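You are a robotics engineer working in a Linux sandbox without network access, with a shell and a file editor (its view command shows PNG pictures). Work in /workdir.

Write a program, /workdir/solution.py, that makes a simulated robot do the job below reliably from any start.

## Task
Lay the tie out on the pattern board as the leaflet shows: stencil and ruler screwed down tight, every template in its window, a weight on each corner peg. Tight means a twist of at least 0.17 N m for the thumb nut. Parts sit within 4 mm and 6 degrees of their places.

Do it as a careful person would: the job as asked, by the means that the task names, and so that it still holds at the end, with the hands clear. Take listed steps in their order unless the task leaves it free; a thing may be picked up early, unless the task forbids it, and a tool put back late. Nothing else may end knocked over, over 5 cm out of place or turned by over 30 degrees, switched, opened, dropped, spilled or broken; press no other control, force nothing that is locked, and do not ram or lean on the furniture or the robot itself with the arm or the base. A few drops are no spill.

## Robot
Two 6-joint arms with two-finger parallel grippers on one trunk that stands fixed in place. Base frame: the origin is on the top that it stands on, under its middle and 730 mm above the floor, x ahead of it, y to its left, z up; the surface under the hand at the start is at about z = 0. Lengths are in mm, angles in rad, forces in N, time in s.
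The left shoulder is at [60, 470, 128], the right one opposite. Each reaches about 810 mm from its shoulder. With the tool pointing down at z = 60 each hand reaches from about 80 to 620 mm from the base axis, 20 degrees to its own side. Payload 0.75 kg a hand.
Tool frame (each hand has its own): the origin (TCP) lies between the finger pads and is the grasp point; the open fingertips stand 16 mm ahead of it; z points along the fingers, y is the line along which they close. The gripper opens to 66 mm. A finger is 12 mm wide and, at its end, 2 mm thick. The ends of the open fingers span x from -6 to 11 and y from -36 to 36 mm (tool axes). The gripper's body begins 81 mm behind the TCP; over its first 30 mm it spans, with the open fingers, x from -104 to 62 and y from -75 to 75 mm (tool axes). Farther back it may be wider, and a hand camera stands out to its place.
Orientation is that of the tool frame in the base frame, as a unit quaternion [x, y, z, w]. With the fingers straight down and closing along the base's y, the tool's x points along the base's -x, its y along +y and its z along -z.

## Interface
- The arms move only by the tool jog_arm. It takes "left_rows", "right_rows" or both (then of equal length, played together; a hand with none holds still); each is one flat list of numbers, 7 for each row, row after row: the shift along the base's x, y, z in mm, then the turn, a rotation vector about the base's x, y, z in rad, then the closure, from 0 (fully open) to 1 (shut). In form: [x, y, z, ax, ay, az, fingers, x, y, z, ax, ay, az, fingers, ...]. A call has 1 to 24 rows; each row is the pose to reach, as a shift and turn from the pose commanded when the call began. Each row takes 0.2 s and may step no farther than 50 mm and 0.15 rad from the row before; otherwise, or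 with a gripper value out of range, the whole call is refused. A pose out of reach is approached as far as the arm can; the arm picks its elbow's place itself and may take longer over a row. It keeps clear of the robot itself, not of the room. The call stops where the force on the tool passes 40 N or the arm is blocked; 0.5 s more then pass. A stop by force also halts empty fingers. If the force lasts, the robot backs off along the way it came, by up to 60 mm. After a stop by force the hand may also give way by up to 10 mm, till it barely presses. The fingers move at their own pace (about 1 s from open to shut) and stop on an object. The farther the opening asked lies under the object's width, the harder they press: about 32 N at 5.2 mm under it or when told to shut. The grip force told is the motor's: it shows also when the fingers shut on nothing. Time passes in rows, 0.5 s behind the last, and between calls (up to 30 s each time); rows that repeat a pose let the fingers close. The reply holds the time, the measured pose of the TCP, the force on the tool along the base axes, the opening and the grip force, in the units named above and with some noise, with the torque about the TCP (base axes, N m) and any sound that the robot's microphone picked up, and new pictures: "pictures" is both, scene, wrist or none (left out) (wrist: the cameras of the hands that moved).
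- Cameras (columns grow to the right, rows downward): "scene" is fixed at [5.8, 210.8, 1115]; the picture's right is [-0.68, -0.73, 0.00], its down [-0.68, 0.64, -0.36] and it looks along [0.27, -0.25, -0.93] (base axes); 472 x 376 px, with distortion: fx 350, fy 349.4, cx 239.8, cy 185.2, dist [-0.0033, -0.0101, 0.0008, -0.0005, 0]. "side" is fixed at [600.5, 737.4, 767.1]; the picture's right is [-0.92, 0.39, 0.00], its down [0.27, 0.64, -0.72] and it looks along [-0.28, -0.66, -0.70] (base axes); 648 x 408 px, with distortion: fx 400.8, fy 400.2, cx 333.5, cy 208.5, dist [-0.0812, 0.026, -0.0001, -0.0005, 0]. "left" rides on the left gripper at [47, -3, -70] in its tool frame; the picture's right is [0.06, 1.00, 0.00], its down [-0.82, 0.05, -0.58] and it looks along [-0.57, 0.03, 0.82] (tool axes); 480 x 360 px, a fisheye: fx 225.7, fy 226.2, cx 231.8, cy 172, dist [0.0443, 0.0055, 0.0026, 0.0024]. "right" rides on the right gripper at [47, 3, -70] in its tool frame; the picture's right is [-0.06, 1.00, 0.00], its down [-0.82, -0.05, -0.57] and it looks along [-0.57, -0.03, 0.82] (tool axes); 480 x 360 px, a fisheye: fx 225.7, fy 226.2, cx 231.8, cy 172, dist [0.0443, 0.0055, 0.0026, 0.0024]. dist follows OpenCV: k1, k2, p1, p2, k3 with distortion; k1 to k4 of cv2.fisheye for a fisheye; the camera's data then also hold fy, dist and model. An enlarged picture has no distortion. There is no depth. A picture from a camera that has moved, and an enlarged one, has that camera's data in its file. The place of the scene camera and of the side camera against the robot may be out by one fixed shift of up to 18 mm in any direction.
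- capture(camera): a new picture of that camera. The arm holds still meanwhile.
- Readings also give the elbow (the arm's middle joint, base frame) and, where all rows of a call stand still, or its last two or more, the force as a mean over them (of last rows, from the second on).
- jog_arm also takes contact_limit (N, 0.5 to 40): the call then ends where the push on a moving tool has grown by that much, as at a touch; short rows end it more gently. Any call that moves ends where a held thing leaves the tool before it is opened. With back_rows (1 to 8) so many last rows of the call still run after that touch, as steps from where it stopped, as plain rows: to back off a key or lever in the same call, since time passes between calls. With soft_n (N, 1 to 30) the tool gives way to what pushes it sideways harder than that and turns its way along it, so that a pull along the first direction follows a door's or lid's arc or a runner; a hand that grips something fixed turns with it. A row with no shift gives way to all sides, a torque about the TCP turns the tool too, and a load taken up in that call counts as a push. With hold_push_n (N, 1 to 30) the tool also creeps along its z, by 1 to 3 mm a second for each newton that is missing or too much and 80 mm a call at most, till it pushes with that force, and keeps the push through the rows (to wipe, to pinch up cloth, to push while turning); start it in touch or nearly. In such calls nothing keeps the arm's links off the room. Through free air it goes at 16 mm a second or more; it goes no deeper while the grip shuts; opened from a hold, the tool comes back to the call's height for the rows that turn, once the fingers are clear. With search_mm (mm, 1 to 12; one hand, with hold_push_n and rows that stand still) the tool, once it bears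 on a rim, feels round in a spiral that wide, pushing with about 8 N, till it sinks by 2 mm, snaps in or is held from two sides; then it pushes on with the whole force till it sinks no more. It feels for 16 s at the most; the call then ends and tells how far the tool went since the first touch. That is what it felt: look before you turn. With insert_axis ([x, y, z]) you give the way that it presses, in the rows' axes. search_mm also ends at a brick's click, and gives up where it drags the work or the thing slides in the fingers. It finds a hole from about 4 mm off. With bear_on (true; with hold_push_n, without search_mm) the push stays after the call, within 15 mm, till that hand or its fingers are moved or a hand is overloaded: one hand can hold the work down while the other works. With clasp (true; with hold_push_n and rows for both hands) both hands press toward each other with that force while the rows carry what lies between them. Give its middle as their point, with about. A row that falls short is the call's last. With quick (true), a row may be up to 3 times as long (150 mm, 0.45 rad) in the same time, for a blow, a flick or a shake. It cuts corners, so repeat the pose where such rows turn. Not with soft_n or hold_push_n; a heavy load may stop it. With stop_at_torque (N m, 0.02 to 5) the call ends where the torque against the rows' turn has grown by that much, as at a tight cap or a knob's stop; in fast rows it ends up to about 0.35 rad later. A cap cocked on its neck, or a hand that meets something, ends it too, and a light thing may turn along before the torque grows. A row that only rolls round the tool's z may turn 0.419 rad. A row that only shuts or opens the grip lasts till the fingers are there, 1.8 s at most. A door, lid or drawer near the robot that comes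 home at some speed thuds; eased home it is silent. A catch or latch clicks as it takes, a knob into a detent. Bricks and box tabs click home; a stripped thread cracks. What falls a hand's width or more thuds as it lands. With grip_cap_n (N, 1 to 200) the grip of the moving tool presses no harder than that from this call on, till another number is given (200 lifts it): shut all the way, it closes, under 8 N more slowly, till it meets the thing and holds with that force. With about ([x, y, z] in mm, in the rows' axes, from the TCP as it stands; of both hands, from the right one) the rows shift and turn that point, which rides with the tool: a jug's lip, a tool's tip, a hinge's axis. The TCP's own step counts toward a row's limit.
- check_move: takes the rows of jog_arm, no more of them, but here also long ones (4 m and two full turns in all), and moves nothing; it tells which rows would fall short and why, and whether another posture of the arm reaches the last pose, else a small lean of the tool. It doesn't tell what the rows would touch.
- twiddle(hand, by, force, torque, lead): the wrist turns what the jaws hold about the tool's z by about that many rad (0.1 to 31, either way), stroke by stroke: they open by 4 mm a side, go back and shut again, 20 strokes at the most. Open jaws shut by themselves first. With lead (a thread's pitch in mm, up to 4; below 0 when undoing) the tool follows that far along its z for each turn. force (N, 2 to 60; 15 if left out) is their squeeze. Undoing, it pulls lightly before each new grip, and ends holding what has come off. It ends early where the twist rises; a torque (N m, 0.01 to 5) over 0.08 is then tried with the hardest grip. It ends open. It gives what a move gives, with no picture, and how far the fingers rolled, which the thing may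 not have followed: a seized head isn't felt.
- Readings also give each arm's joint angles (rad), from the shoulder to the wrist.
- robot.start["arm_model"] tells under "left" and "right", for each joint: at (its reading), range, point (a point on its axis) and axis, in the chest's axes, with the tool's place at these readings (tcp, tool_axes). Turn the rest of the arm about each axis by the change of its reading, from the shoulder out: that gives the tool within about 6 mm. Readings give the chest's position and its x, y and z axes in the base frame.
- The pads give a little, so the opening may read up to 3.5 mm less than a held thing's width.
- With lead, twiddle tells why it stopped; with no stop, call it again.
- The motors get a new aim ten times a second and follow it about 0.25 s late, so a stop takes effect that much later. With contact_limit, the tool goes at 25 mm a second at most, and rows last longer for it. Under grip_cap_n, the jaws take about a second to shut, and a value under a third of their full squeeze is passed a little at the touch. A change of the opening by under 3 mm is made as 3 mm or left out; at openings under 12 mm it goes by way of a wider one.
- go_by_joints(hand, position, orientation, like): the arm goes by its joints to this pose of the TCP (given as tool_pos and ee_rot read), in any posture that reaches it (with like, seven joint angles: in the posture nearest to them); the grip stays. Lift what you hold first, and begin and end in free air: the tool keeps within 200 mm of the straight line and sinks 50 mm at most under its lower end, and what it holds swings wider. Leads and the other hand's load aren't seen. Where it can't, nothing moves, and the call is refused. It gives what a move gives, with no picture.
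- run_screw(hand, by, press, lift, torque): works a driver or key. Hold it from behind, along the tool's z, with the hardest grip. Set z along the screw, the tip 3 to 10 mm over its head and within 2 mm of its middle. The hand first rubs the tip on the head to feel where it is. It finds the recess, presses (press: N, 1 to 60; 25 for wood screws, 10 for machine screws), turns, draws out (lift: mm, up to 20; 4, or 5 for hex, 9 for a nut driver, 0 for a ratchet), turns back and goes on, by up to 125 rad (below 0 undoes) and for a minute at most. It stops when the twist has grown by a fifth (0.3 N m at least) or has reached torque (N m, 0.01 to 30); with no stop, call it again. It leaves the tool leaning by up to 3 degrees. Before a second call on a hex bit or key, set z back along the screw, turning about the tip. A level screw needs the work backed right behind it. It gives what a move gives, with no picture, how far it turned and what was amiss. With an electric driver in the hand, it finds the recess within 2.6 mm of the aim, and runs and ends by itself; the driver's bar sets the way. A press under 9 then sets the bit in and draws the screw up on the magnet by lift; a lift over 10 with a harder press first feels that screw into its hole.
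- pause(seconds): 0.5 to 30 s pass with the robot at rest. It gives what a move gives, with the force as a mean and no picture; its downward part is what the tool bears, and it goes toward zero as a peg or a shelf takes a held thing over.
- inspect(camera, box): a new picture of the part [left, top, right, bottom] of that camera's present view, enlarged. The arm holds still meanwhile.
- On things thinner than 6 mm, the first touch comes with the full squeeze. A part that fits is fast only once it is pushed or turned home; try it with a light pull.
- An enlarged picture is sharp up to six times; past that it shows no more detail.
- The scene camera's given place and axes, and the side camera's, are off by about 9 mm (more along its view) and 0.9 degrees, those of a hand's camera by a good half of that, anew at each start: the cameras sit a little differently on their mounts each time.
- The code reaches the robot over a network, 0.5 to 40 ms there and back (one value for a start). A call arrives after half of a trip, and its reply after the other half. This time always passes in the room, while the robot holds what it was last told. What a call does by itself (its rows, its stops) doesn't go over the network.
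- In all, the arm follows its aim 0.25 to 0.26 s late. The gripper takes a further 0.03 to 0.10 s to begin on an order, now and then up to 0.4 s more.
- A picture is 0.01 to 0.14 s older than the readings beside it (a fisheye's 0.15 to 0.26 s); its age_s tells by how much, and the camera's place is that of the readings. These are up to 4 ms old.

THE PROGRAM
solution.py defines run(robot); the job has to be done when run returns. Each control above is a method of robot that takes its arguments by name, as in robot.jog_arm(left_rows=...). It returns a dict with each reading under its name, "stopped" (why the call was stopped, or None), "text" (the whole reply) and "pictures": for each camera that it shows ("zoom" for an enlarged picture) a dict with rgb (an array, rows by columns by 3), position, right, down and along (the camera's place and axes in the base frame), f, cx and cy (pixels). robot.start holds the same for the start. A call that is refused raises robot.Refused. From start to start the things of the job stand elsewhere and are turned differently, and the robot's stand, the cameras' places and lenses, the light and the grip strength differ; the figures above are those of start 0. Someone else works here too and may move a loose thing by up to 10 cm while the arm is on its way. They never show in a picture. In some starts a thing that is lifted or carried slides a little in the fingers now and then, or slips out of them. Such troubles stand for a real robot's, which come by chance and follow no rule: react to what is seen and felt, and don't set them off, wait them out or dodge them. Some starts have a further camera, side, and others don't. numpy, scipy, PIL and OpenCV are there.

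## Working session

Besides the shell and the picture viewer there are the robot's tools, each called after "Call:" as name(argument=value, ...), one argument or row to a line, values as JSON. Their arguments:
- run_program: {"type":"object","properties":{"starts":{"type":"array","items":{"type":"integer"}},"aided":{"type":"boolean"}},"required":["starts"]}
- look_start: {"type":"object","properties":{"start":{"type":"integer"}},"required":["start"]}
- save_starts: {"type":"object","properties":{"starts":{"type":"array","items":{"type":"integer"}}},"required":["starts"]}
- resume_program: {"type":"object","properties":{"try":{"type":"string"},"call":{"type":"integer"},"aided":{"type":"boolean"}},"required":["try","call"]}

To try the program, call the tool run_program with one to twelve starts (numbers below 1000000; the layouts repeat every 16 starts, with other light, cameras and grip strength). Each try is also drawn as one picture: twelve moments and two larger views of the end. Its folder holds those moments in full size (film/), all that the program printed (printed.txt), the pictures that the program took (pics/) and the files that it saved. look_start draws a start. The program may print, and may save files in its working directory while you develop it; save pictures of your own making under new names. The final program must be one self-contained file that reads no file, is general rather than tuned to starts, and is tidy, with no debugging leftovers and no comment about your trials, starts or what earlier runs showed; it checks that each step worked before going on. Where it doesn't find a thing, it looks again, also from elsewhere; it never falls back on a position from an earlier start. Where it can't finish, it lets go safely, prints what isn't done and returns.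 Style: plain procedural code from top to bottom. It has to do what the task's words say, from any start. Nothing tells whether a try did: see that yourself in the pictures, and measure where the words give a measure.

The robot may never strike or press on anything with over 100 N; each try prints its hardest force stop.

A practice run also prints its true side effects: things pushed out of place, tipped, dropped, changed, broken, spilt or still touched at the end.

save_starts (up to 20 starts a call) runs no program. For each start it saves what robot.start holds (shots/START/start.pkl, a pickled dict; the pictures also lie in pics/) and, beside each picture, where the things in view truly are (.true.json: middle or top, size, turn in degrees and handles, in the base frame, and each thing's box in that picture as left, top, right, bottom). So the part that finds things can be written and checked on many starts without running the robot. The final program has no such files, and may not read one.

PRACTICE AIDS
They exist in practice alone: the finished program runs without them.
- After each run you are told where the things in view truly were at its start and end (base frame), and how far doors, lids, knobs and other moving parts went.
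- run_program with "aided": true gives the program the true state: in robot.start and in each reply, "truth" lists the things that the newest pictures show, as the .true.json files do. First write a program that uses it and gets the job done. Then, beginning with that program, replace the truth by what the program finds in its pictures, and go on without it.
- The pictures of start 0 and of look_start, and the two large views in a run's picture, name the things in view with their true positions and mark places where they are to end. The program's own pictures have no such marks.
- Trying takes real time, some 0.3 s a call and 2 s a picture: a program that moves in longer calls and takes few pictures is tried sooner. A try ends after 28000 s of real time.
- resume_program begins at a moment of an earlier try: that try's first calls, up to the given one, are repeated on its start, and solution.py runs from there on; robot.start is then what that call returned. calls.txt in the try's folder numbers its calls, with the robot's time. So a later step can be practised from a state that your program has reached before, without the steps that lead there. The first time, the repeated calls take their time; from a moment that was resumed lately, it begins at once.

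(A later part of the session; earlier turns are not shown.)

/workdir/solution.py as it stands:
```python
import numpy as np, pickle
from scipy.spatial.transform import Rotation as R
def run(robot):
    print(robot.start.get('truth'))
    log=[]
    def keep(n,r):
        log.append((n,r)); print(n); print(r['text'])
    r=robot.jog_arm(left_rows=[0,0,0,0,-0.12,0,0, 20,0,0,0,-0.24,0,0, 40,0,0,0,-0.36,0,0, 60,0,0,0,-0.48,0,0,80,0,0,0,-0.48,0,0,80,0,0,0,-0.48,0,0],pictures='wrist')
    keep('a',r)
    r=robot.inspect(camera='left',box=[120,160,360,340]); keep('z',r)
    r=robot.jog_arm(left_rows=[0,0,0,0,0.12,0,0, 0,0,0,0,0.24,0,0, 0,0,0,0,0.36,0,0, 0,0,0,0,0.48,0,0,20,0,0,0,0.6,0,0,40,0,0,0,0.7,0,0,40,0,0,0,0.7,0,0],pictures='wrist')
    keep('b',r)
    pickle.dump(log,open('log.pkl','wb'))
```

```bash
cd /workdir; ls -R runs/003_start0; cat runs/003_start0/calls.txt; head -c 2500 runs/003_start0/printed.txt; cat runs/003_start0/pics/*zoom*.json
```

```text
runs/003_start0:
calls.txt
film
film.png
log.pkl
pics
printed.txt
solution.py

runs/003_start0/film:
00_0s.png
01_0s.png
02_0s.png
03_0s.png
04_0s.png
05_0s.png
06_3s.png
07_3s.png
08_3s.png
09_3s.png
10_3s.png
11_3s.png

runs/003_start0/pics:
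000_left.json
000_left.png
000_right.json
000_right.png
000_scene.json
000_scene.png
000_side.json
000_side.png
001_left.json
001_left.png
002_zoom.json
002_zoom.png
003_left.json
003_left.png
1 1.8 s jog_arm
2 1.8 s inspect
3 3.0 s jog_arm
[{'name': 'pattern board', 'centre': [395.0, -10.0, 28.0], 'size': [380.0, 220.0, 37.0], 'yaw': -90.0, 'tilt': 0, 'foot_top_z': [9.0, 46.0]}, {'name': 'tie stencil', 'centre': [427.0, 365.0, 21.0], 'size': [240.0, 176.0, 24.0], 'yaw': -124.0, 'tilt': 0, 'foot_top_z': [9.0, 33.0]}, {'name': 'guide ruler', 'centre': [230.0, -10.0, 20.0], 'size': [240.0, 45.0, 5.0], 'yaw': -90.0, 'tilt': 0, 'foot_top_z': [17.0, 22.0]}, {'name': 'knot template', 'centre': [510.0, -437.0, 21.0], 'size': [35.0, 41.0, 24.0], 'yaw': -137.0, 'tilt': 0, 'foot_top_z': [9.0, 33.0]}, {'name': 'upper blade template', 'centre': [452.0, -275.0, 21.0], 'size': [48.0, 35.0, 24.0], 'yaw': -176.0, 'tilt': 0, 'foot_top_z': [9.0, 33.0]}, {'name': 'middle blade template', 'centre': [303.0, -459.0, 19.0], 'size': [57.0, 46.0, 24.0], 'yaw': 18.0, 'tilt': 17, 'foot_top_z': [-2.0, 40.0]}, {'name': 'lower blade template', 'centre': [310.0, -260.0, 21.0], 'size': [61.0, 58.0, 24.0], 'yaw': -100.0, 'tilt': 0, 'foot_top_z': [9.0, 33.0]}, {'name': 'tip template', 'centre': [408.0, -424.0, 21.0], 'size': [60.0, 60.0, 24.0], 'yaw': -114.0, 'tilt': 0, 'foot_top_z': [9.0, 33.0]}, {'name': 'collar template', 'centre': [474.0, -335.0, 21.0], 'size': [44.0, 33.0, 24.0], 'yaw': -110.0, 'tilt': 0, 'foot_top_z': [9.0, 33.0]}, {'name': 'collar template', 'centre': [391.0, -265.0, 21.0], 'size': [44.0, 33.0, 24.0], 'yaw': -75.0, 'tilt': 0, 'foot_top_z': [9.0, 33.0]}, {'name': 'pattern weight', 'centre': [228.0, 175.0, 20.0], 'size': [50.0, 50.0, 5.0], 'yaw': -90.0, 'tilt': 0, 'foot_top_z': [17.0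, 22.0]}, {'name': 'pattern weight', 'centre': [228.0, -195.0, 20.0], 'size': [50.0, 50.0, 5.0], 'yaw': -90.0, 'tilt': 0, 'foot_top_z': [17.0, 22.0]}, {'name': 'pattern weight', 'centre': [228.0, -285.0, 20.0], 'size': [50.0, 50.0, 5.0], 'yaw': -90.0, 'tilt': 0, 'foot_top_z': [17.0, 22.0]}, {'name': 'pattern weight', 'centre': [228.0, -375.0, 20.0], 'size': [50.0, 50.0, 5.0], 'yaw': -90.0, 'tilt': 0, 'foot_top_z': [17.0, 22.0]}, {'name': 'thumb nut', 'centre': [106.0, 351.0, 8.0], 'size': [25.0, 25.0, 15.0], 'yaw': -86.0, 'tilt': 0, 'foot_top_z': [0.0, 15.0]}, {'name': 'thumb nut', 'centre': [212.0, 418.0, 17.0], 'size': [25.0, 25.0, 15.0], 'yaw': -103.0, 'tilt': 0, 'foot_top_z': [9.0, 24.0]}]
a
time_s: 1.8
left_tool_pos: [364.4, 8.0, 220.6]
left_ee_rot: [0.006, 0.973, 0.007, 0.23]
left_ft_force: [-2.7, 6.5, -2.3]
left_wrist_torque: [-0.05, -0.01, 0.0]
left_gripper_width: 66.0
left_grasp_force: 0.1
left_joint angles: [1.138, {"position": [290.4, 5.6, 261.5], "right": [-0.0453, 0.9989, -0.0085], "down": [0.4723, 0.029, 0.881], "along": [0.8802, 0.0359, -0.4731], "f": 341.1, "cx": 219.8, "cy": 79.9, "age_s": 0.217}
```

View /workdir/runs/003_start0/film.png

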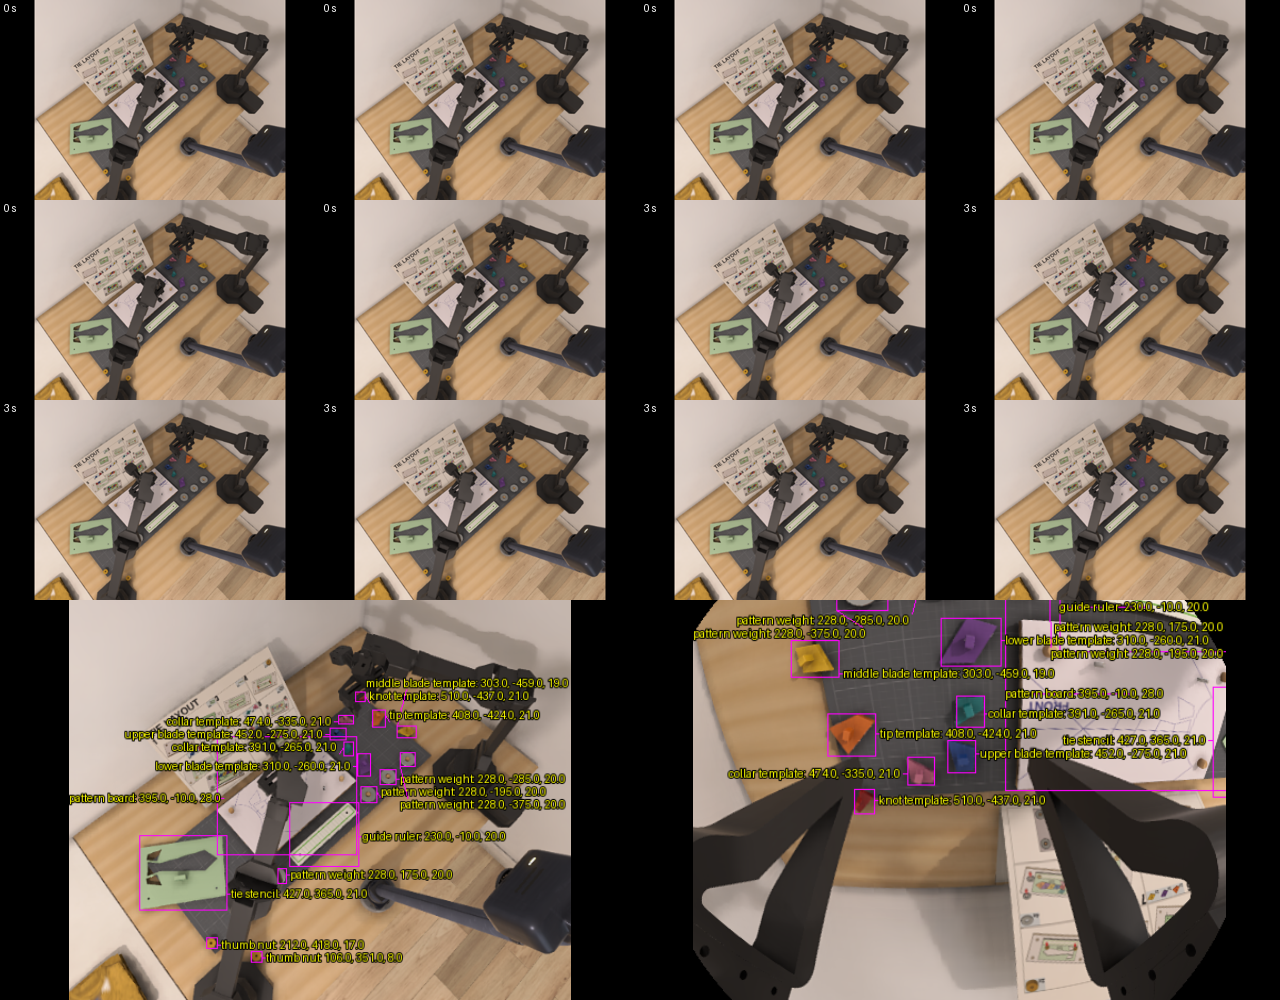

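```bash
cd /workdir; python3 -c "
import cv2
im=cv2.imread('runs/003_start0/pics/002_zoom.png'); print(im.shape)
im2=cv2.imread('runs/003_start0/pics/001_left.png')
import numpy as np
h=max(im.shape[0],im2.shape[0])
o=np.zeros((h,im.shape[1]+im2.shape[1],3),np.uint8); o[:im.shape[0],:im.shape[1]]=im[::-1,::-1]; o[:im2.shape[0],im.shape[1]:]=im2[::-1,::-1]
cv2.imwrite('v/a.png',cv2.resize(o,None,fx=2,fy=2,interpolation=cv2.INTER_CUBIC))
"
```

```text
(480, 480, 3)
```

View /workdir/v/a.png

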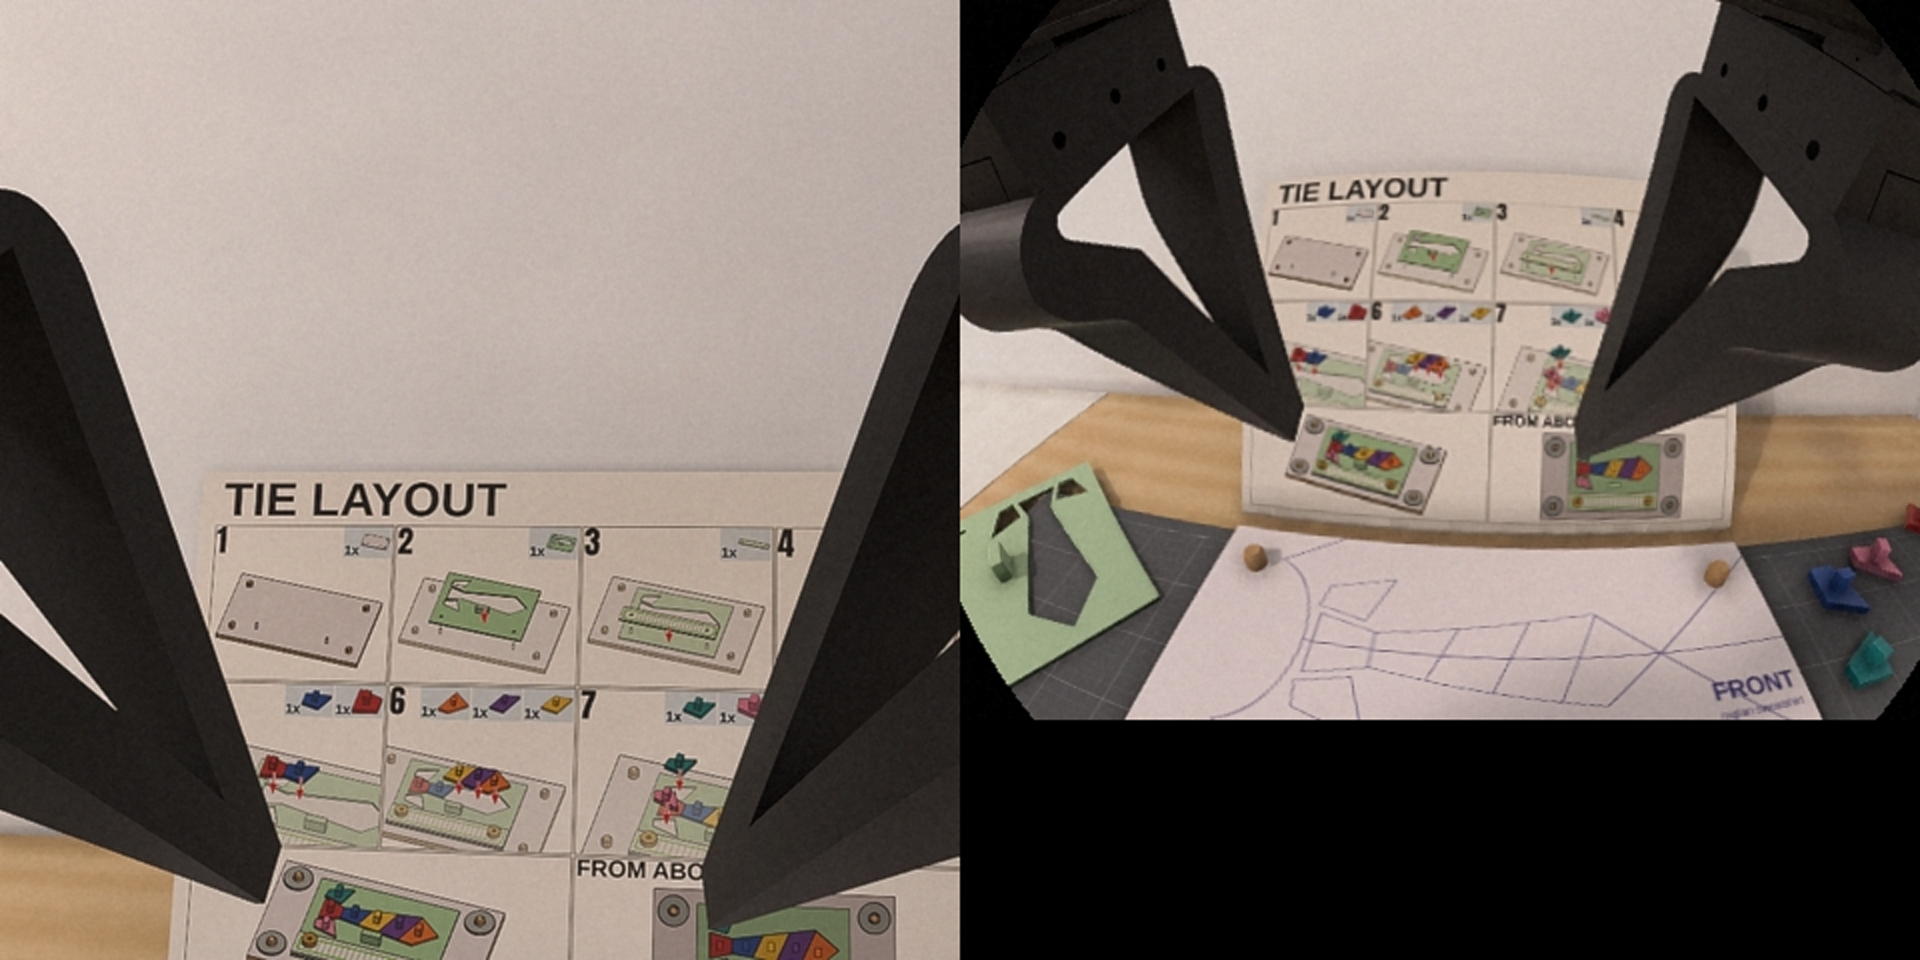

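```bash
cd /workdir; mkdir -p dev; cat > dev/x_lib.py <<'EOF'
import numpy as np, pickle, cv2
from scipy.spatial.transform import Rotation as Rot
LOG=[]
ST={}
DOWN=np.diag([-1.,1,-1])
def rz(a): return Rot.from_rotvec([0,0,a]).as_matrix()
def rv(v): return Rot.from_rotvec(v).as_matrix()
def call(robot,name,tag='',**kw):
    r=getattr(robot,name)(**kw)
    if 'left_tool_pos' in r: ST['r']=r
    LOG.append(dict(name=name,tag=tag,kw=kw,r=r,st={k:v for k,v in ST['r'].items() if k not in('pictures','text')}))
    if r.get('stopped'): print('STOPPED',tag,r['stopped'])
    for l in r['text'].split('\n'):
        if 'reach' in l: print(tag,l)
    return r
def pose(h):
    r=ST['r']; return np.array(r[h+'_tool_pos']),Rot.from_quat(r[h+'_ee_rot']).as_matrix()
GRIP={'left':0.,'right':0.}
def goto(robot,h,p,R,tag='',step=40,astep=0.12,hold=1,**kw):
    p0,R0=pose(h); d=np.array(p,float)-p0; w=Rot.from_matrix(R@R0.T).as_rotvec()
    n=int(max(1,np.ceil(np.linalg.norm(d)/step),np.ceil(np.linalg.norm(w)/astep)))
    if n+hold>24:
        goto(robot,h,p0+d/2,rv(w/2)@R0,step=step,astep=astep); return goto(robot,h,p,R,tag,step,astep,hold,**kw)
    rows=[]
    for i in list(range(1,n+1))+[n]*hold: rows+=[*(d*i/n),*(w*i/n),GRIP[h]]
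    return call(robot,'jog_arm',tag,**{h+'_rows':[float(x) for x in rows]},**kw)
def save(): pickle.dump(LOG,open('log.pkl','wb'))
def look(robot,h,target,dist,yaw,lean,tag,boxes=((120,52,344,276),)):
    # camera axis through target
    R=rz(yaw)@rv([0,-lean,0])@DOWN
    al=np.array([-0.57,0,0.82]); c=np.array([47,0,-70.])
    p=np.array(target,float)-R@(c+al*dist)
    goto(robot,h,p,R,tag); goto(robot,h,p,R,tag)
    call(robot,'capture',tag,camera=h)
    for b in boxes: call(robot,'inspect',tag,camera=h,box=list(b))
    print(tag,np.round(p),pose(h)[0])
EOF
cat > dev/e1.py <<'EOF'
def run(robot):
    ST['r']=robot.start
    LOG.append(dict(name='start',tag='start',kw={},r=robot.start,st=robot.start))
    call(robot,'inspect','leaf',camera='scene',box=[60,30,260,200])
    look(robot,'left',[600,60,110],210,0,0.6,'leafL',boxes=((150,90,320,260),))
    look(robot,'left',[212,418,17],150,-0.3,0,'nutA',boxes=((190,130,270,210),))
    look(robot,'left',[228,175,20],150,-0.8,0,'weight',boxes=((170,110,290,230),))
    look(robot,'left',[228,175,20],170,-0.8,0.5,'weight2',boxes=((170,110,290,230),))
    look(robot,'left',[230,70,20],170,-1.2,0.5,'ruler2',boxes=((150,90,310,250),))
    look(robot,'left',[325,85,25],150,-0.8,0.4,'stud',boxes=((190,130,270,210),))
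    look(robot,'left',[310,155,25],150,-0.8,0.4,'peg',boxes=((190,130,270,210),))
    look(robot,'right',[600,-90,110],210,0.2,0.6,'leafR',boxes=((150,90,320,260),))
    look(robot,'right',[391,-265,21],150,0.3,0.0,'teal',boxes=((170,110,290,230),))
    look(robot,'right',[303,-459,19],150,0.3,0.0,'yellow',boxes=((170,110,290,230),))
    look(robot,'left',[427,365,21],150,0,0.0,'sthandle',boxes=((150,90,310,250),))
    save()
EOF
cat dev/x_lib.py dev/e1.py > solution.py
```

```text
(no output)
```

Call:
run_program(
  starts=[0],
  aided=true,
)

```text
start 0: the program ran to its end; ended at 32 s after 45 calls; force stops 0; side effects: none; picture: runs/004_start0/film.png
truly, at the start (base frame, mm): pattern board middle [395.0, -10.0, 28.0], turned -90.0 degrees; tie stencil middle [427.0, 365.0, 21.0], turned -124.0 degrees; guide ruler middle [230.0, -10.0, 20.0], turned -90.0 degrees; knot template middle [510.0, -437.0, 21.0], turned -137.0 degrees; upper blade template middle [452.0, -275.0, 21.0], turned -176.0 degrees; middle blade template middle [303.0, -459.0, 19.0], turned 18.0 degrees; lower blade template middle [310.0, -260.0, 21.0], turned -100.0 degrees; tip template middle [408.0, -424.0, 21.0], turned -114.0 degrees; collar template middle [474.0, -335.0, 21.0], turned -110.0 degrees; collar template middle [391.0, -265.0, 21.0], turned -75.0 degrees; pattern weight middle [228.0, 175.0, 20.0], turned -90.0 degrees; pattern weight middle [228.0, -195.0, 20.0], turned -90.0 degrees; pattern weight middle [228.0, -285.0, 20.0], turned -90.0 degrees; pattern weight middle [228.0, -375.0, 20.0], turned -90.0 degrees; thumb nut middle [106.0, 351.0, 8.0], turned -86.0 degrees; thumb nut middle [212.0, 418.0, 17.0], turned -103.0 degrees
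truly, at the end (base frame, mm): pattern board middle [395.0, -10.0, 28.0], turned -90.0 degrees; tie stencil middle [427.0, 365.0, 21.0], turned -124.0 degrees; guide ruler middle [230.0, -10.0, 20.0], turned -90.0 degrees; knot template middle [510.0, -437.0, 21.0], turned -137.0 degrees; upper blade template middle [452.0, -275.0, 21.0], turned -176.0 degrees; middle blade template middle [303.0, -459.0, 19.0], turned 18.0 degrees; lower blade template middle [310.0, -260.0, 21.0], turned -100.0 degrees; tip template middle [408.0, -424.0, 21.0], turned -114.0 degrees; collar template middle [474.0, -335.0, 21.0], turned -110.0 degrees; collar template middle [391.0, -265.0, 21.0], turned -75.0 degrees; pattern weight middle [228.0, 175.0, 20.0], turned -90.0 degrees; pattern weight middle [228.0, -195.0, 20.0], turned -90.0 degrees; pattern weight middle [228.0, -285.0, 20.0], turned -90.0 degrees; pattern weight middle [228.0, -375.0, 20.0], turned -90.0 degrees; thumb nut middle [106.0, 351.0, 8.0], turned -86.0 degrees; thumb nut middle [212.0, 418.0, 17.0], turned -103.0 degrees
leafL [482.  60. 153.] [480.7  60.5 149.9]
nutA left hand out of reach, approached as far as the arm can: row 1 (row 1: the arm would meet the robot's body; short by 6.0 mm and 0.017 rad)
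nutA [175. 429.  70.] [175.8 430.   77.8]
weight [201. 203.  73.] [201.6 202.8  71.2]
weight2 [174. 230.  57.] [173.7 229.8  58.2]
ruler2 [202. 142.  57.] [201.9 141.3  56.9]
stud [286. 125.  59.] [286.6 124.8  57.2]
peg [271. 195.  59.] [270.7 195.4  58.9]
leafR [ 485. -113.  153.] [ 485.6 -113.3  152.5]
teal [ 354. -276.   74.] [ 354.1 -277.2   74.4]
yellow [ 266. -470.   72.] [ 265.7 -473.    74.3]
sthandle [388. 365.  74.] [389.2 364.4  74.1]
```

```bash
cd /workdir; cat > dev/mont.py <<'EOF'
import sys,pickle,cv2,numpy as np
def mont(ims,path,cols=3,size=None,labels=None):
    H=max(i.shape[0] for i in ims); W=max(i.shape[1] for i in ims)
    rows=(len(ims)+cols-1)//cols
    o=np.zeros((rows*H,cols*W,3),np.uint8)
    for k,i in enumerate(ims):
        y,x=(k//cols)*H,(k%cols)*W
        o[y:y+i.shape[0],x:x+i.shape[1]]=i
        if labels: cv2.putText(o,str(labels[k]),(x+3,y+14),0,0.5,(255,255,0),1)
    if size: o=cv2.resize(o,None,fx=size,fy=size,interpolation=cv2.INTER_CUBIC if size>1 else cv2.INTER_AREA)
    cv2.imwrite(path,o[:,:,::-1])
def pics(log,cam=None):
    out=[]
    for i,e in enumerate(log):
        for c,p in (e['r'].get('pictures') or {}).items():
            if cam is None or c in cam: out.append((i,e['tag'],c,p))
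    return out
EOF
python3 -c "
import sys; sys.path.insert(0,'dev')
from mont import *
L=pickle.load(open('runs/004_start0/log.pkl','rb'))
P=pics(L,['zoom'])
mont([p['rgb'][::-1,::-1] for i,t,c,p in P if t.startswith('leaf') and t!='leaf'],'v/a.png',2,2)
Q=[x for x in P if not x[1].startswith('leaf')]
mont([p['rgb'][::-1,::-1] for i,t,c,p in Q],'v/b.png',3,1,[q[1] for q in Q])
"
```

```text
(no output)
```

View /workdir/v/a.png

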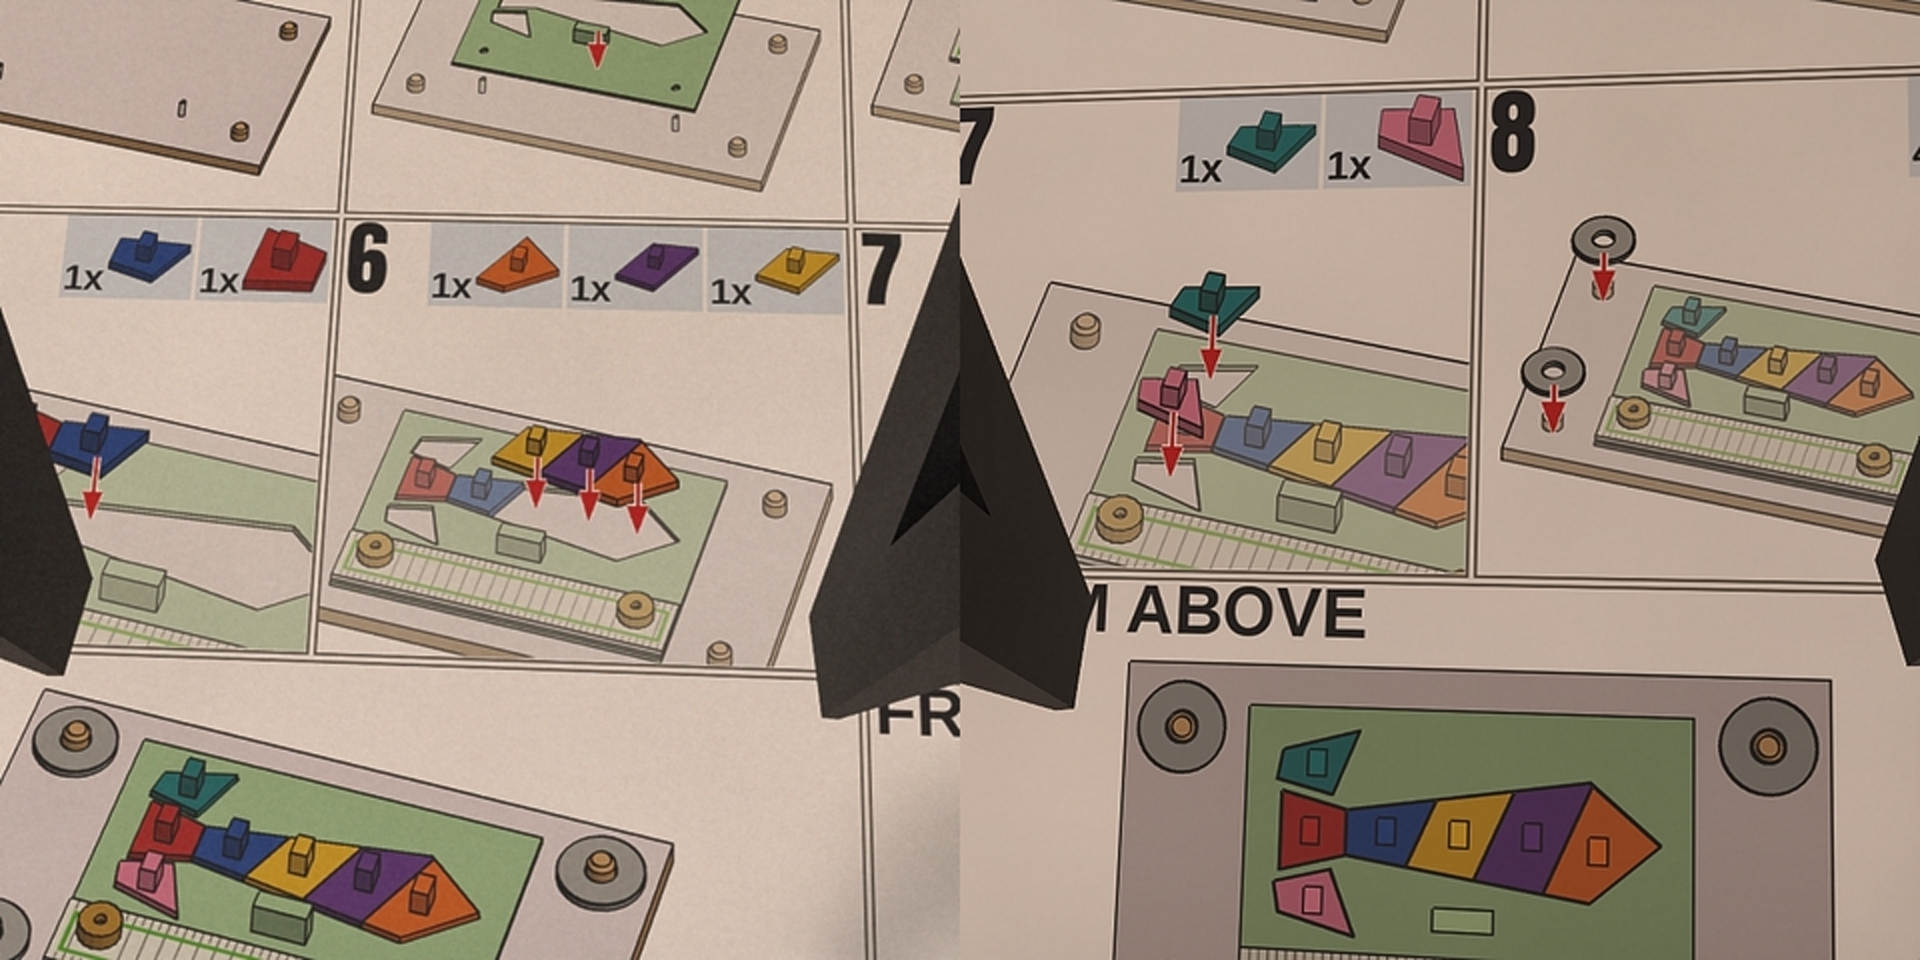

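View /workdir/v/b.png

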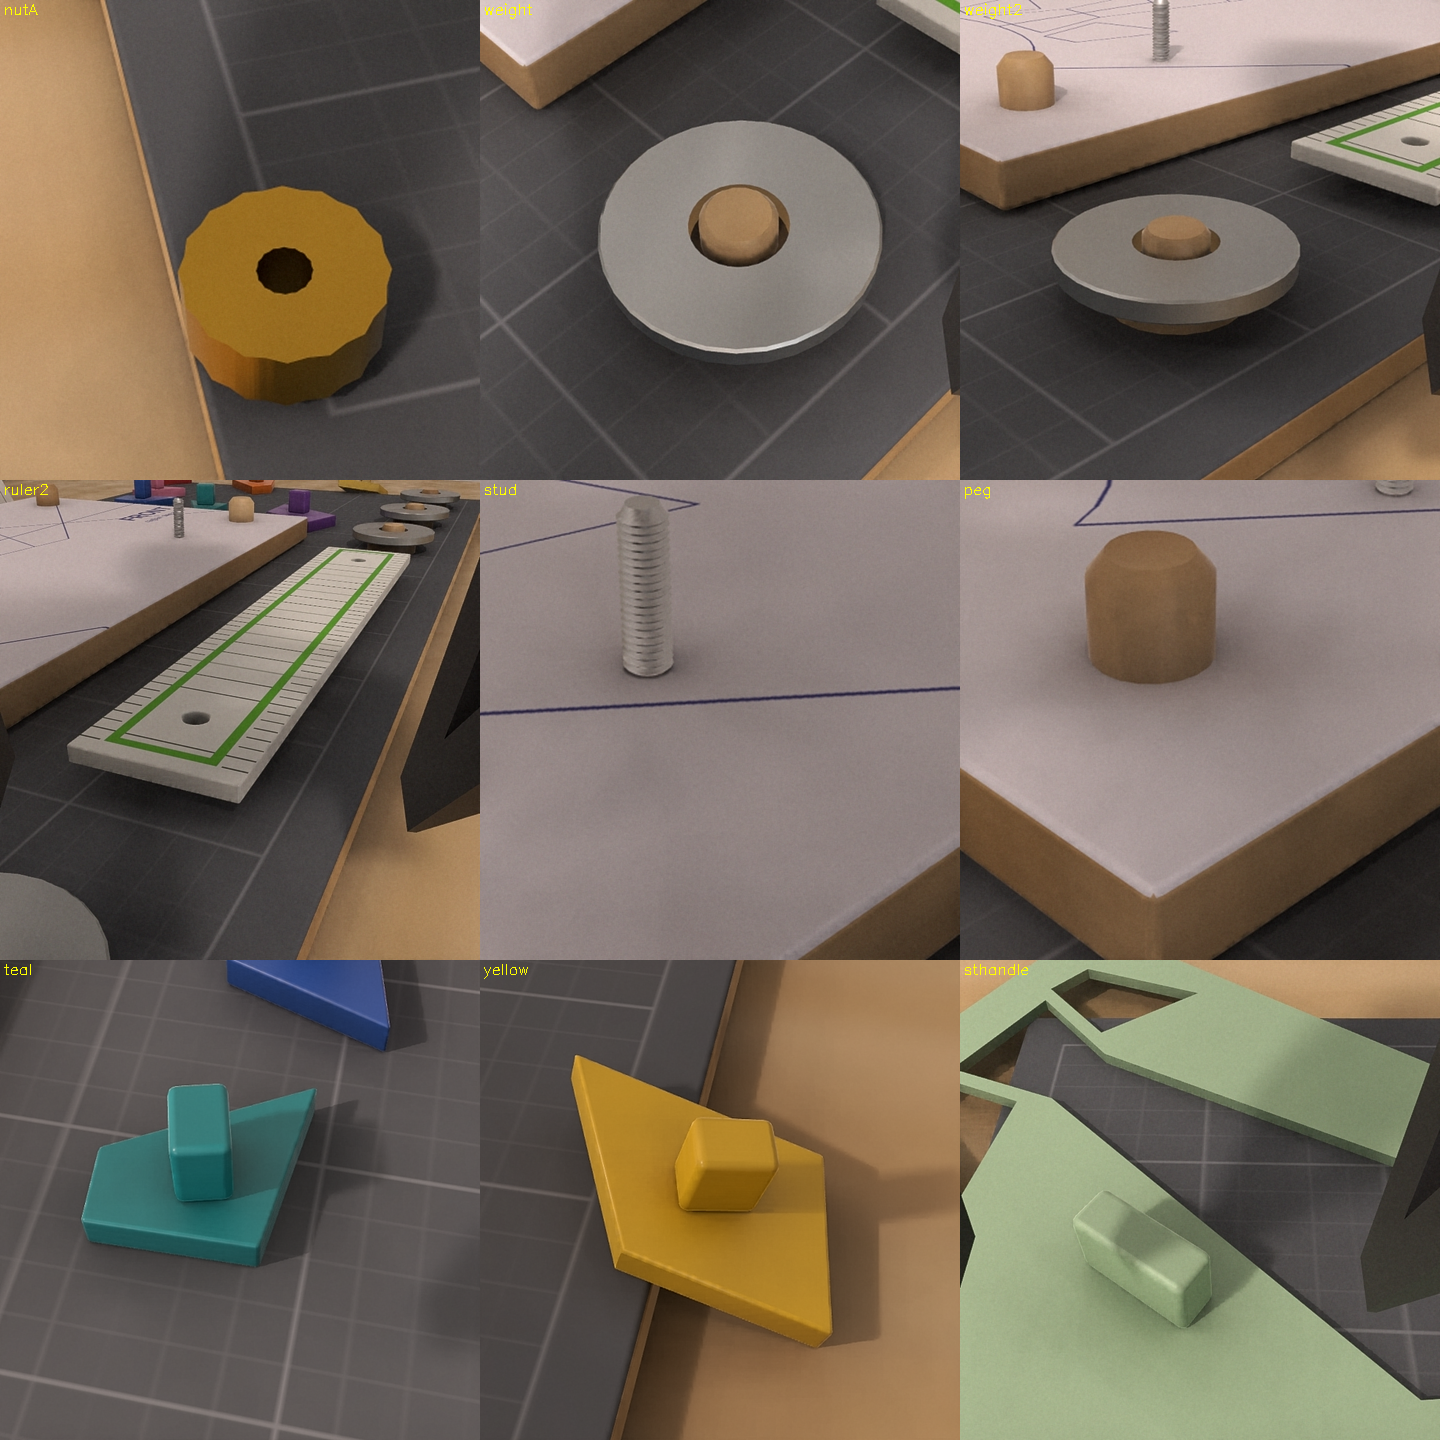

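```bash
cd /workdir; python3 -c "
import sys; sys.path.insert(0,'dev')
from mont import *
S=[pickle.load(open(f'shots/{i}/start.pkl','rb')) for i in range(16)]
mont([s['pictures']['right']['rgb'][::-1,::-1] for s in S],'v/a.png',4,1,list(range(16)))
mont([s['pictures']['scene']['rgb'] for s in S],'v/b.png',4,1,list(range(16)))
for s in S:
  for c in('left','scene'):
    p=s['pictures'][c]; print(c,p['rgb'].shape,p['f'],p['fy'],p['cx'],p['cy'],p['dist'],end=' | ')
  print()
"
```

```text
left (360, 480, 3) 225.7 226.2 231.8 172.0 [0.0443 0.0055 0.0026 0.0024] | scene (376, 472, 3) 350.0 349.4 239.8 185.2 [-0.0033 -0.0101  0.0008 -0.0005  0.    ] | 
left (360, 480, 3) 225.7 226.2 231.8 172.0 [0.0443 0.0055 0.0026 0.0024] | scene (376, 472, 3) 426.3 425.7 239.8 185.2 [-0.0033 -0.0101  0.0008 -0.0005  0.    ] | 
left (360, 480, 3) 225.7 226.2 231.8 172.0 [0.0443 0.0055 0.0026 0.0024] | scene (376, 472, 3) 312.6 312.1 239.8 185.2 [-0.0033 -0.0101  0.0008 -0.0005  0.    ] | 
left (360, 480, 3) 225.7 226.2 231.8 172.0 [0.0443 0.0055 0.0026 0.0024] | scene (376, 472, 3) 404.6 404.0 239.8 185.2 [-0.0033 -0.0101  0.0008 -0.0005  0.    ] | 
left (360, 480, 3) 225.7 226.2 231.8 172.0 [0.0443 0.0055 0.0026 0.0024] | scene (376, 472, 3) 386.6 386.0 239.8 185.2 [-0.0033 -0.0101  0.0008 -0.0005  0.    ] | 
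left (360, 480, 3) 225.7 226.2 231.8 172.0 [0.0443 0.0055 0.0026 0.0024] | scene (376, 472, 3) 432.1 431.4 239.8 185.2 [-0.0033 -0.0101  0.0008 -0.0005  0.    ] | 
left (360, 480, 3) 225.7 226.2 231.8 172.0 [0.0443 0.0055 0.0026 0.0024] | scene (376, 472, 3) 367.6 367.0 239.8 185.2 [-0.0033 -0.0101  0.0008 -0.0005  0.    ] | 
left (360, 480, 3) 225.7 226.2 231.8 172.0 [0.0443 0.0055 0.0026 0.0024] | scene (376, 472, 3) 475.9 475.1 239.8 185.2 [-0.0033 -0.0101  0.0008 -0.0005  0.    ] | 
left (360, 480, 3) 225.7 226.2 231.8 172.0 [0.0443 0.0055 0.0026 0.0024] | scene (376, 472, 3) 372.0 371.5 239.8 185.2 [-0.0033 -0.0101  0.0008 -0.0005  0.    ] | 
left (360, 480, 3) 225.7 226.2 231.8 172.0 [0.0443 0.0055 0.0026 0.0024] | scene (376, 472, 3) 407.5 406.9 239.8 185.2 [-0.0033 -0.0101  0.0008 -0.0005  0.    ] | 
left (360, 480, 3) 225.7 226.2 231.8 172.0 [0.0443 0.0055 0.0026 0.0024] | scene (376, 472, 3) 503.0 502.2 239.8 185.2 [-0.0033 -0.0101  0.0008 -0.0005  0.    ] | 
left (360, 480, 3) 225.7 226.2 231.8 172.0 [0.0443 0.0055 0.0026 0.0024] | scene (376, 472, 3) 486.1 485.4 239.8 185.2 [-0.0033 -0.0101  0.0008 -0.0005  0.    ] | 
left (360, 480, 3) 225.7 226.2 231.8 172.0 [0.0443 0.0055 0.0026 0.0024] | scene (376, 472, 3) 234.0 233.6 239.8 185.2 [-0.0033 -0.0101  0.0008 -0.0005  0.    ] | 
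left (360, 480, 3) 225.7 226.2 231.8 172.0 [0.0443 0.0055 0.0026 0.0024] | scene (376, 472, 3) 443.3 442.6 239.8 185.2 [-0.0033 -0.0101  0.0008 -0.0005  0.    ] | 
left (360, 480, 3) 225.7 226.2 231.8 172.0 [0.0443 0.0055 0.0026 0.0024] | scene (376, 472, 3) 399.9 399.3 239.8 185.2 [-0.0033 -0.0101  0.0008 -0.0005  0.    ] | 
left (360, 480, 3) 225.7 226.2 231.8 172.0 [0.0443 0.0055 0.0026 0.0024] | scene (376, 472, 3) 438.6 438.0 239.8 185.2 [-0.0033 -0.0101  0.0008 -0.0005  0.    ] | 
```

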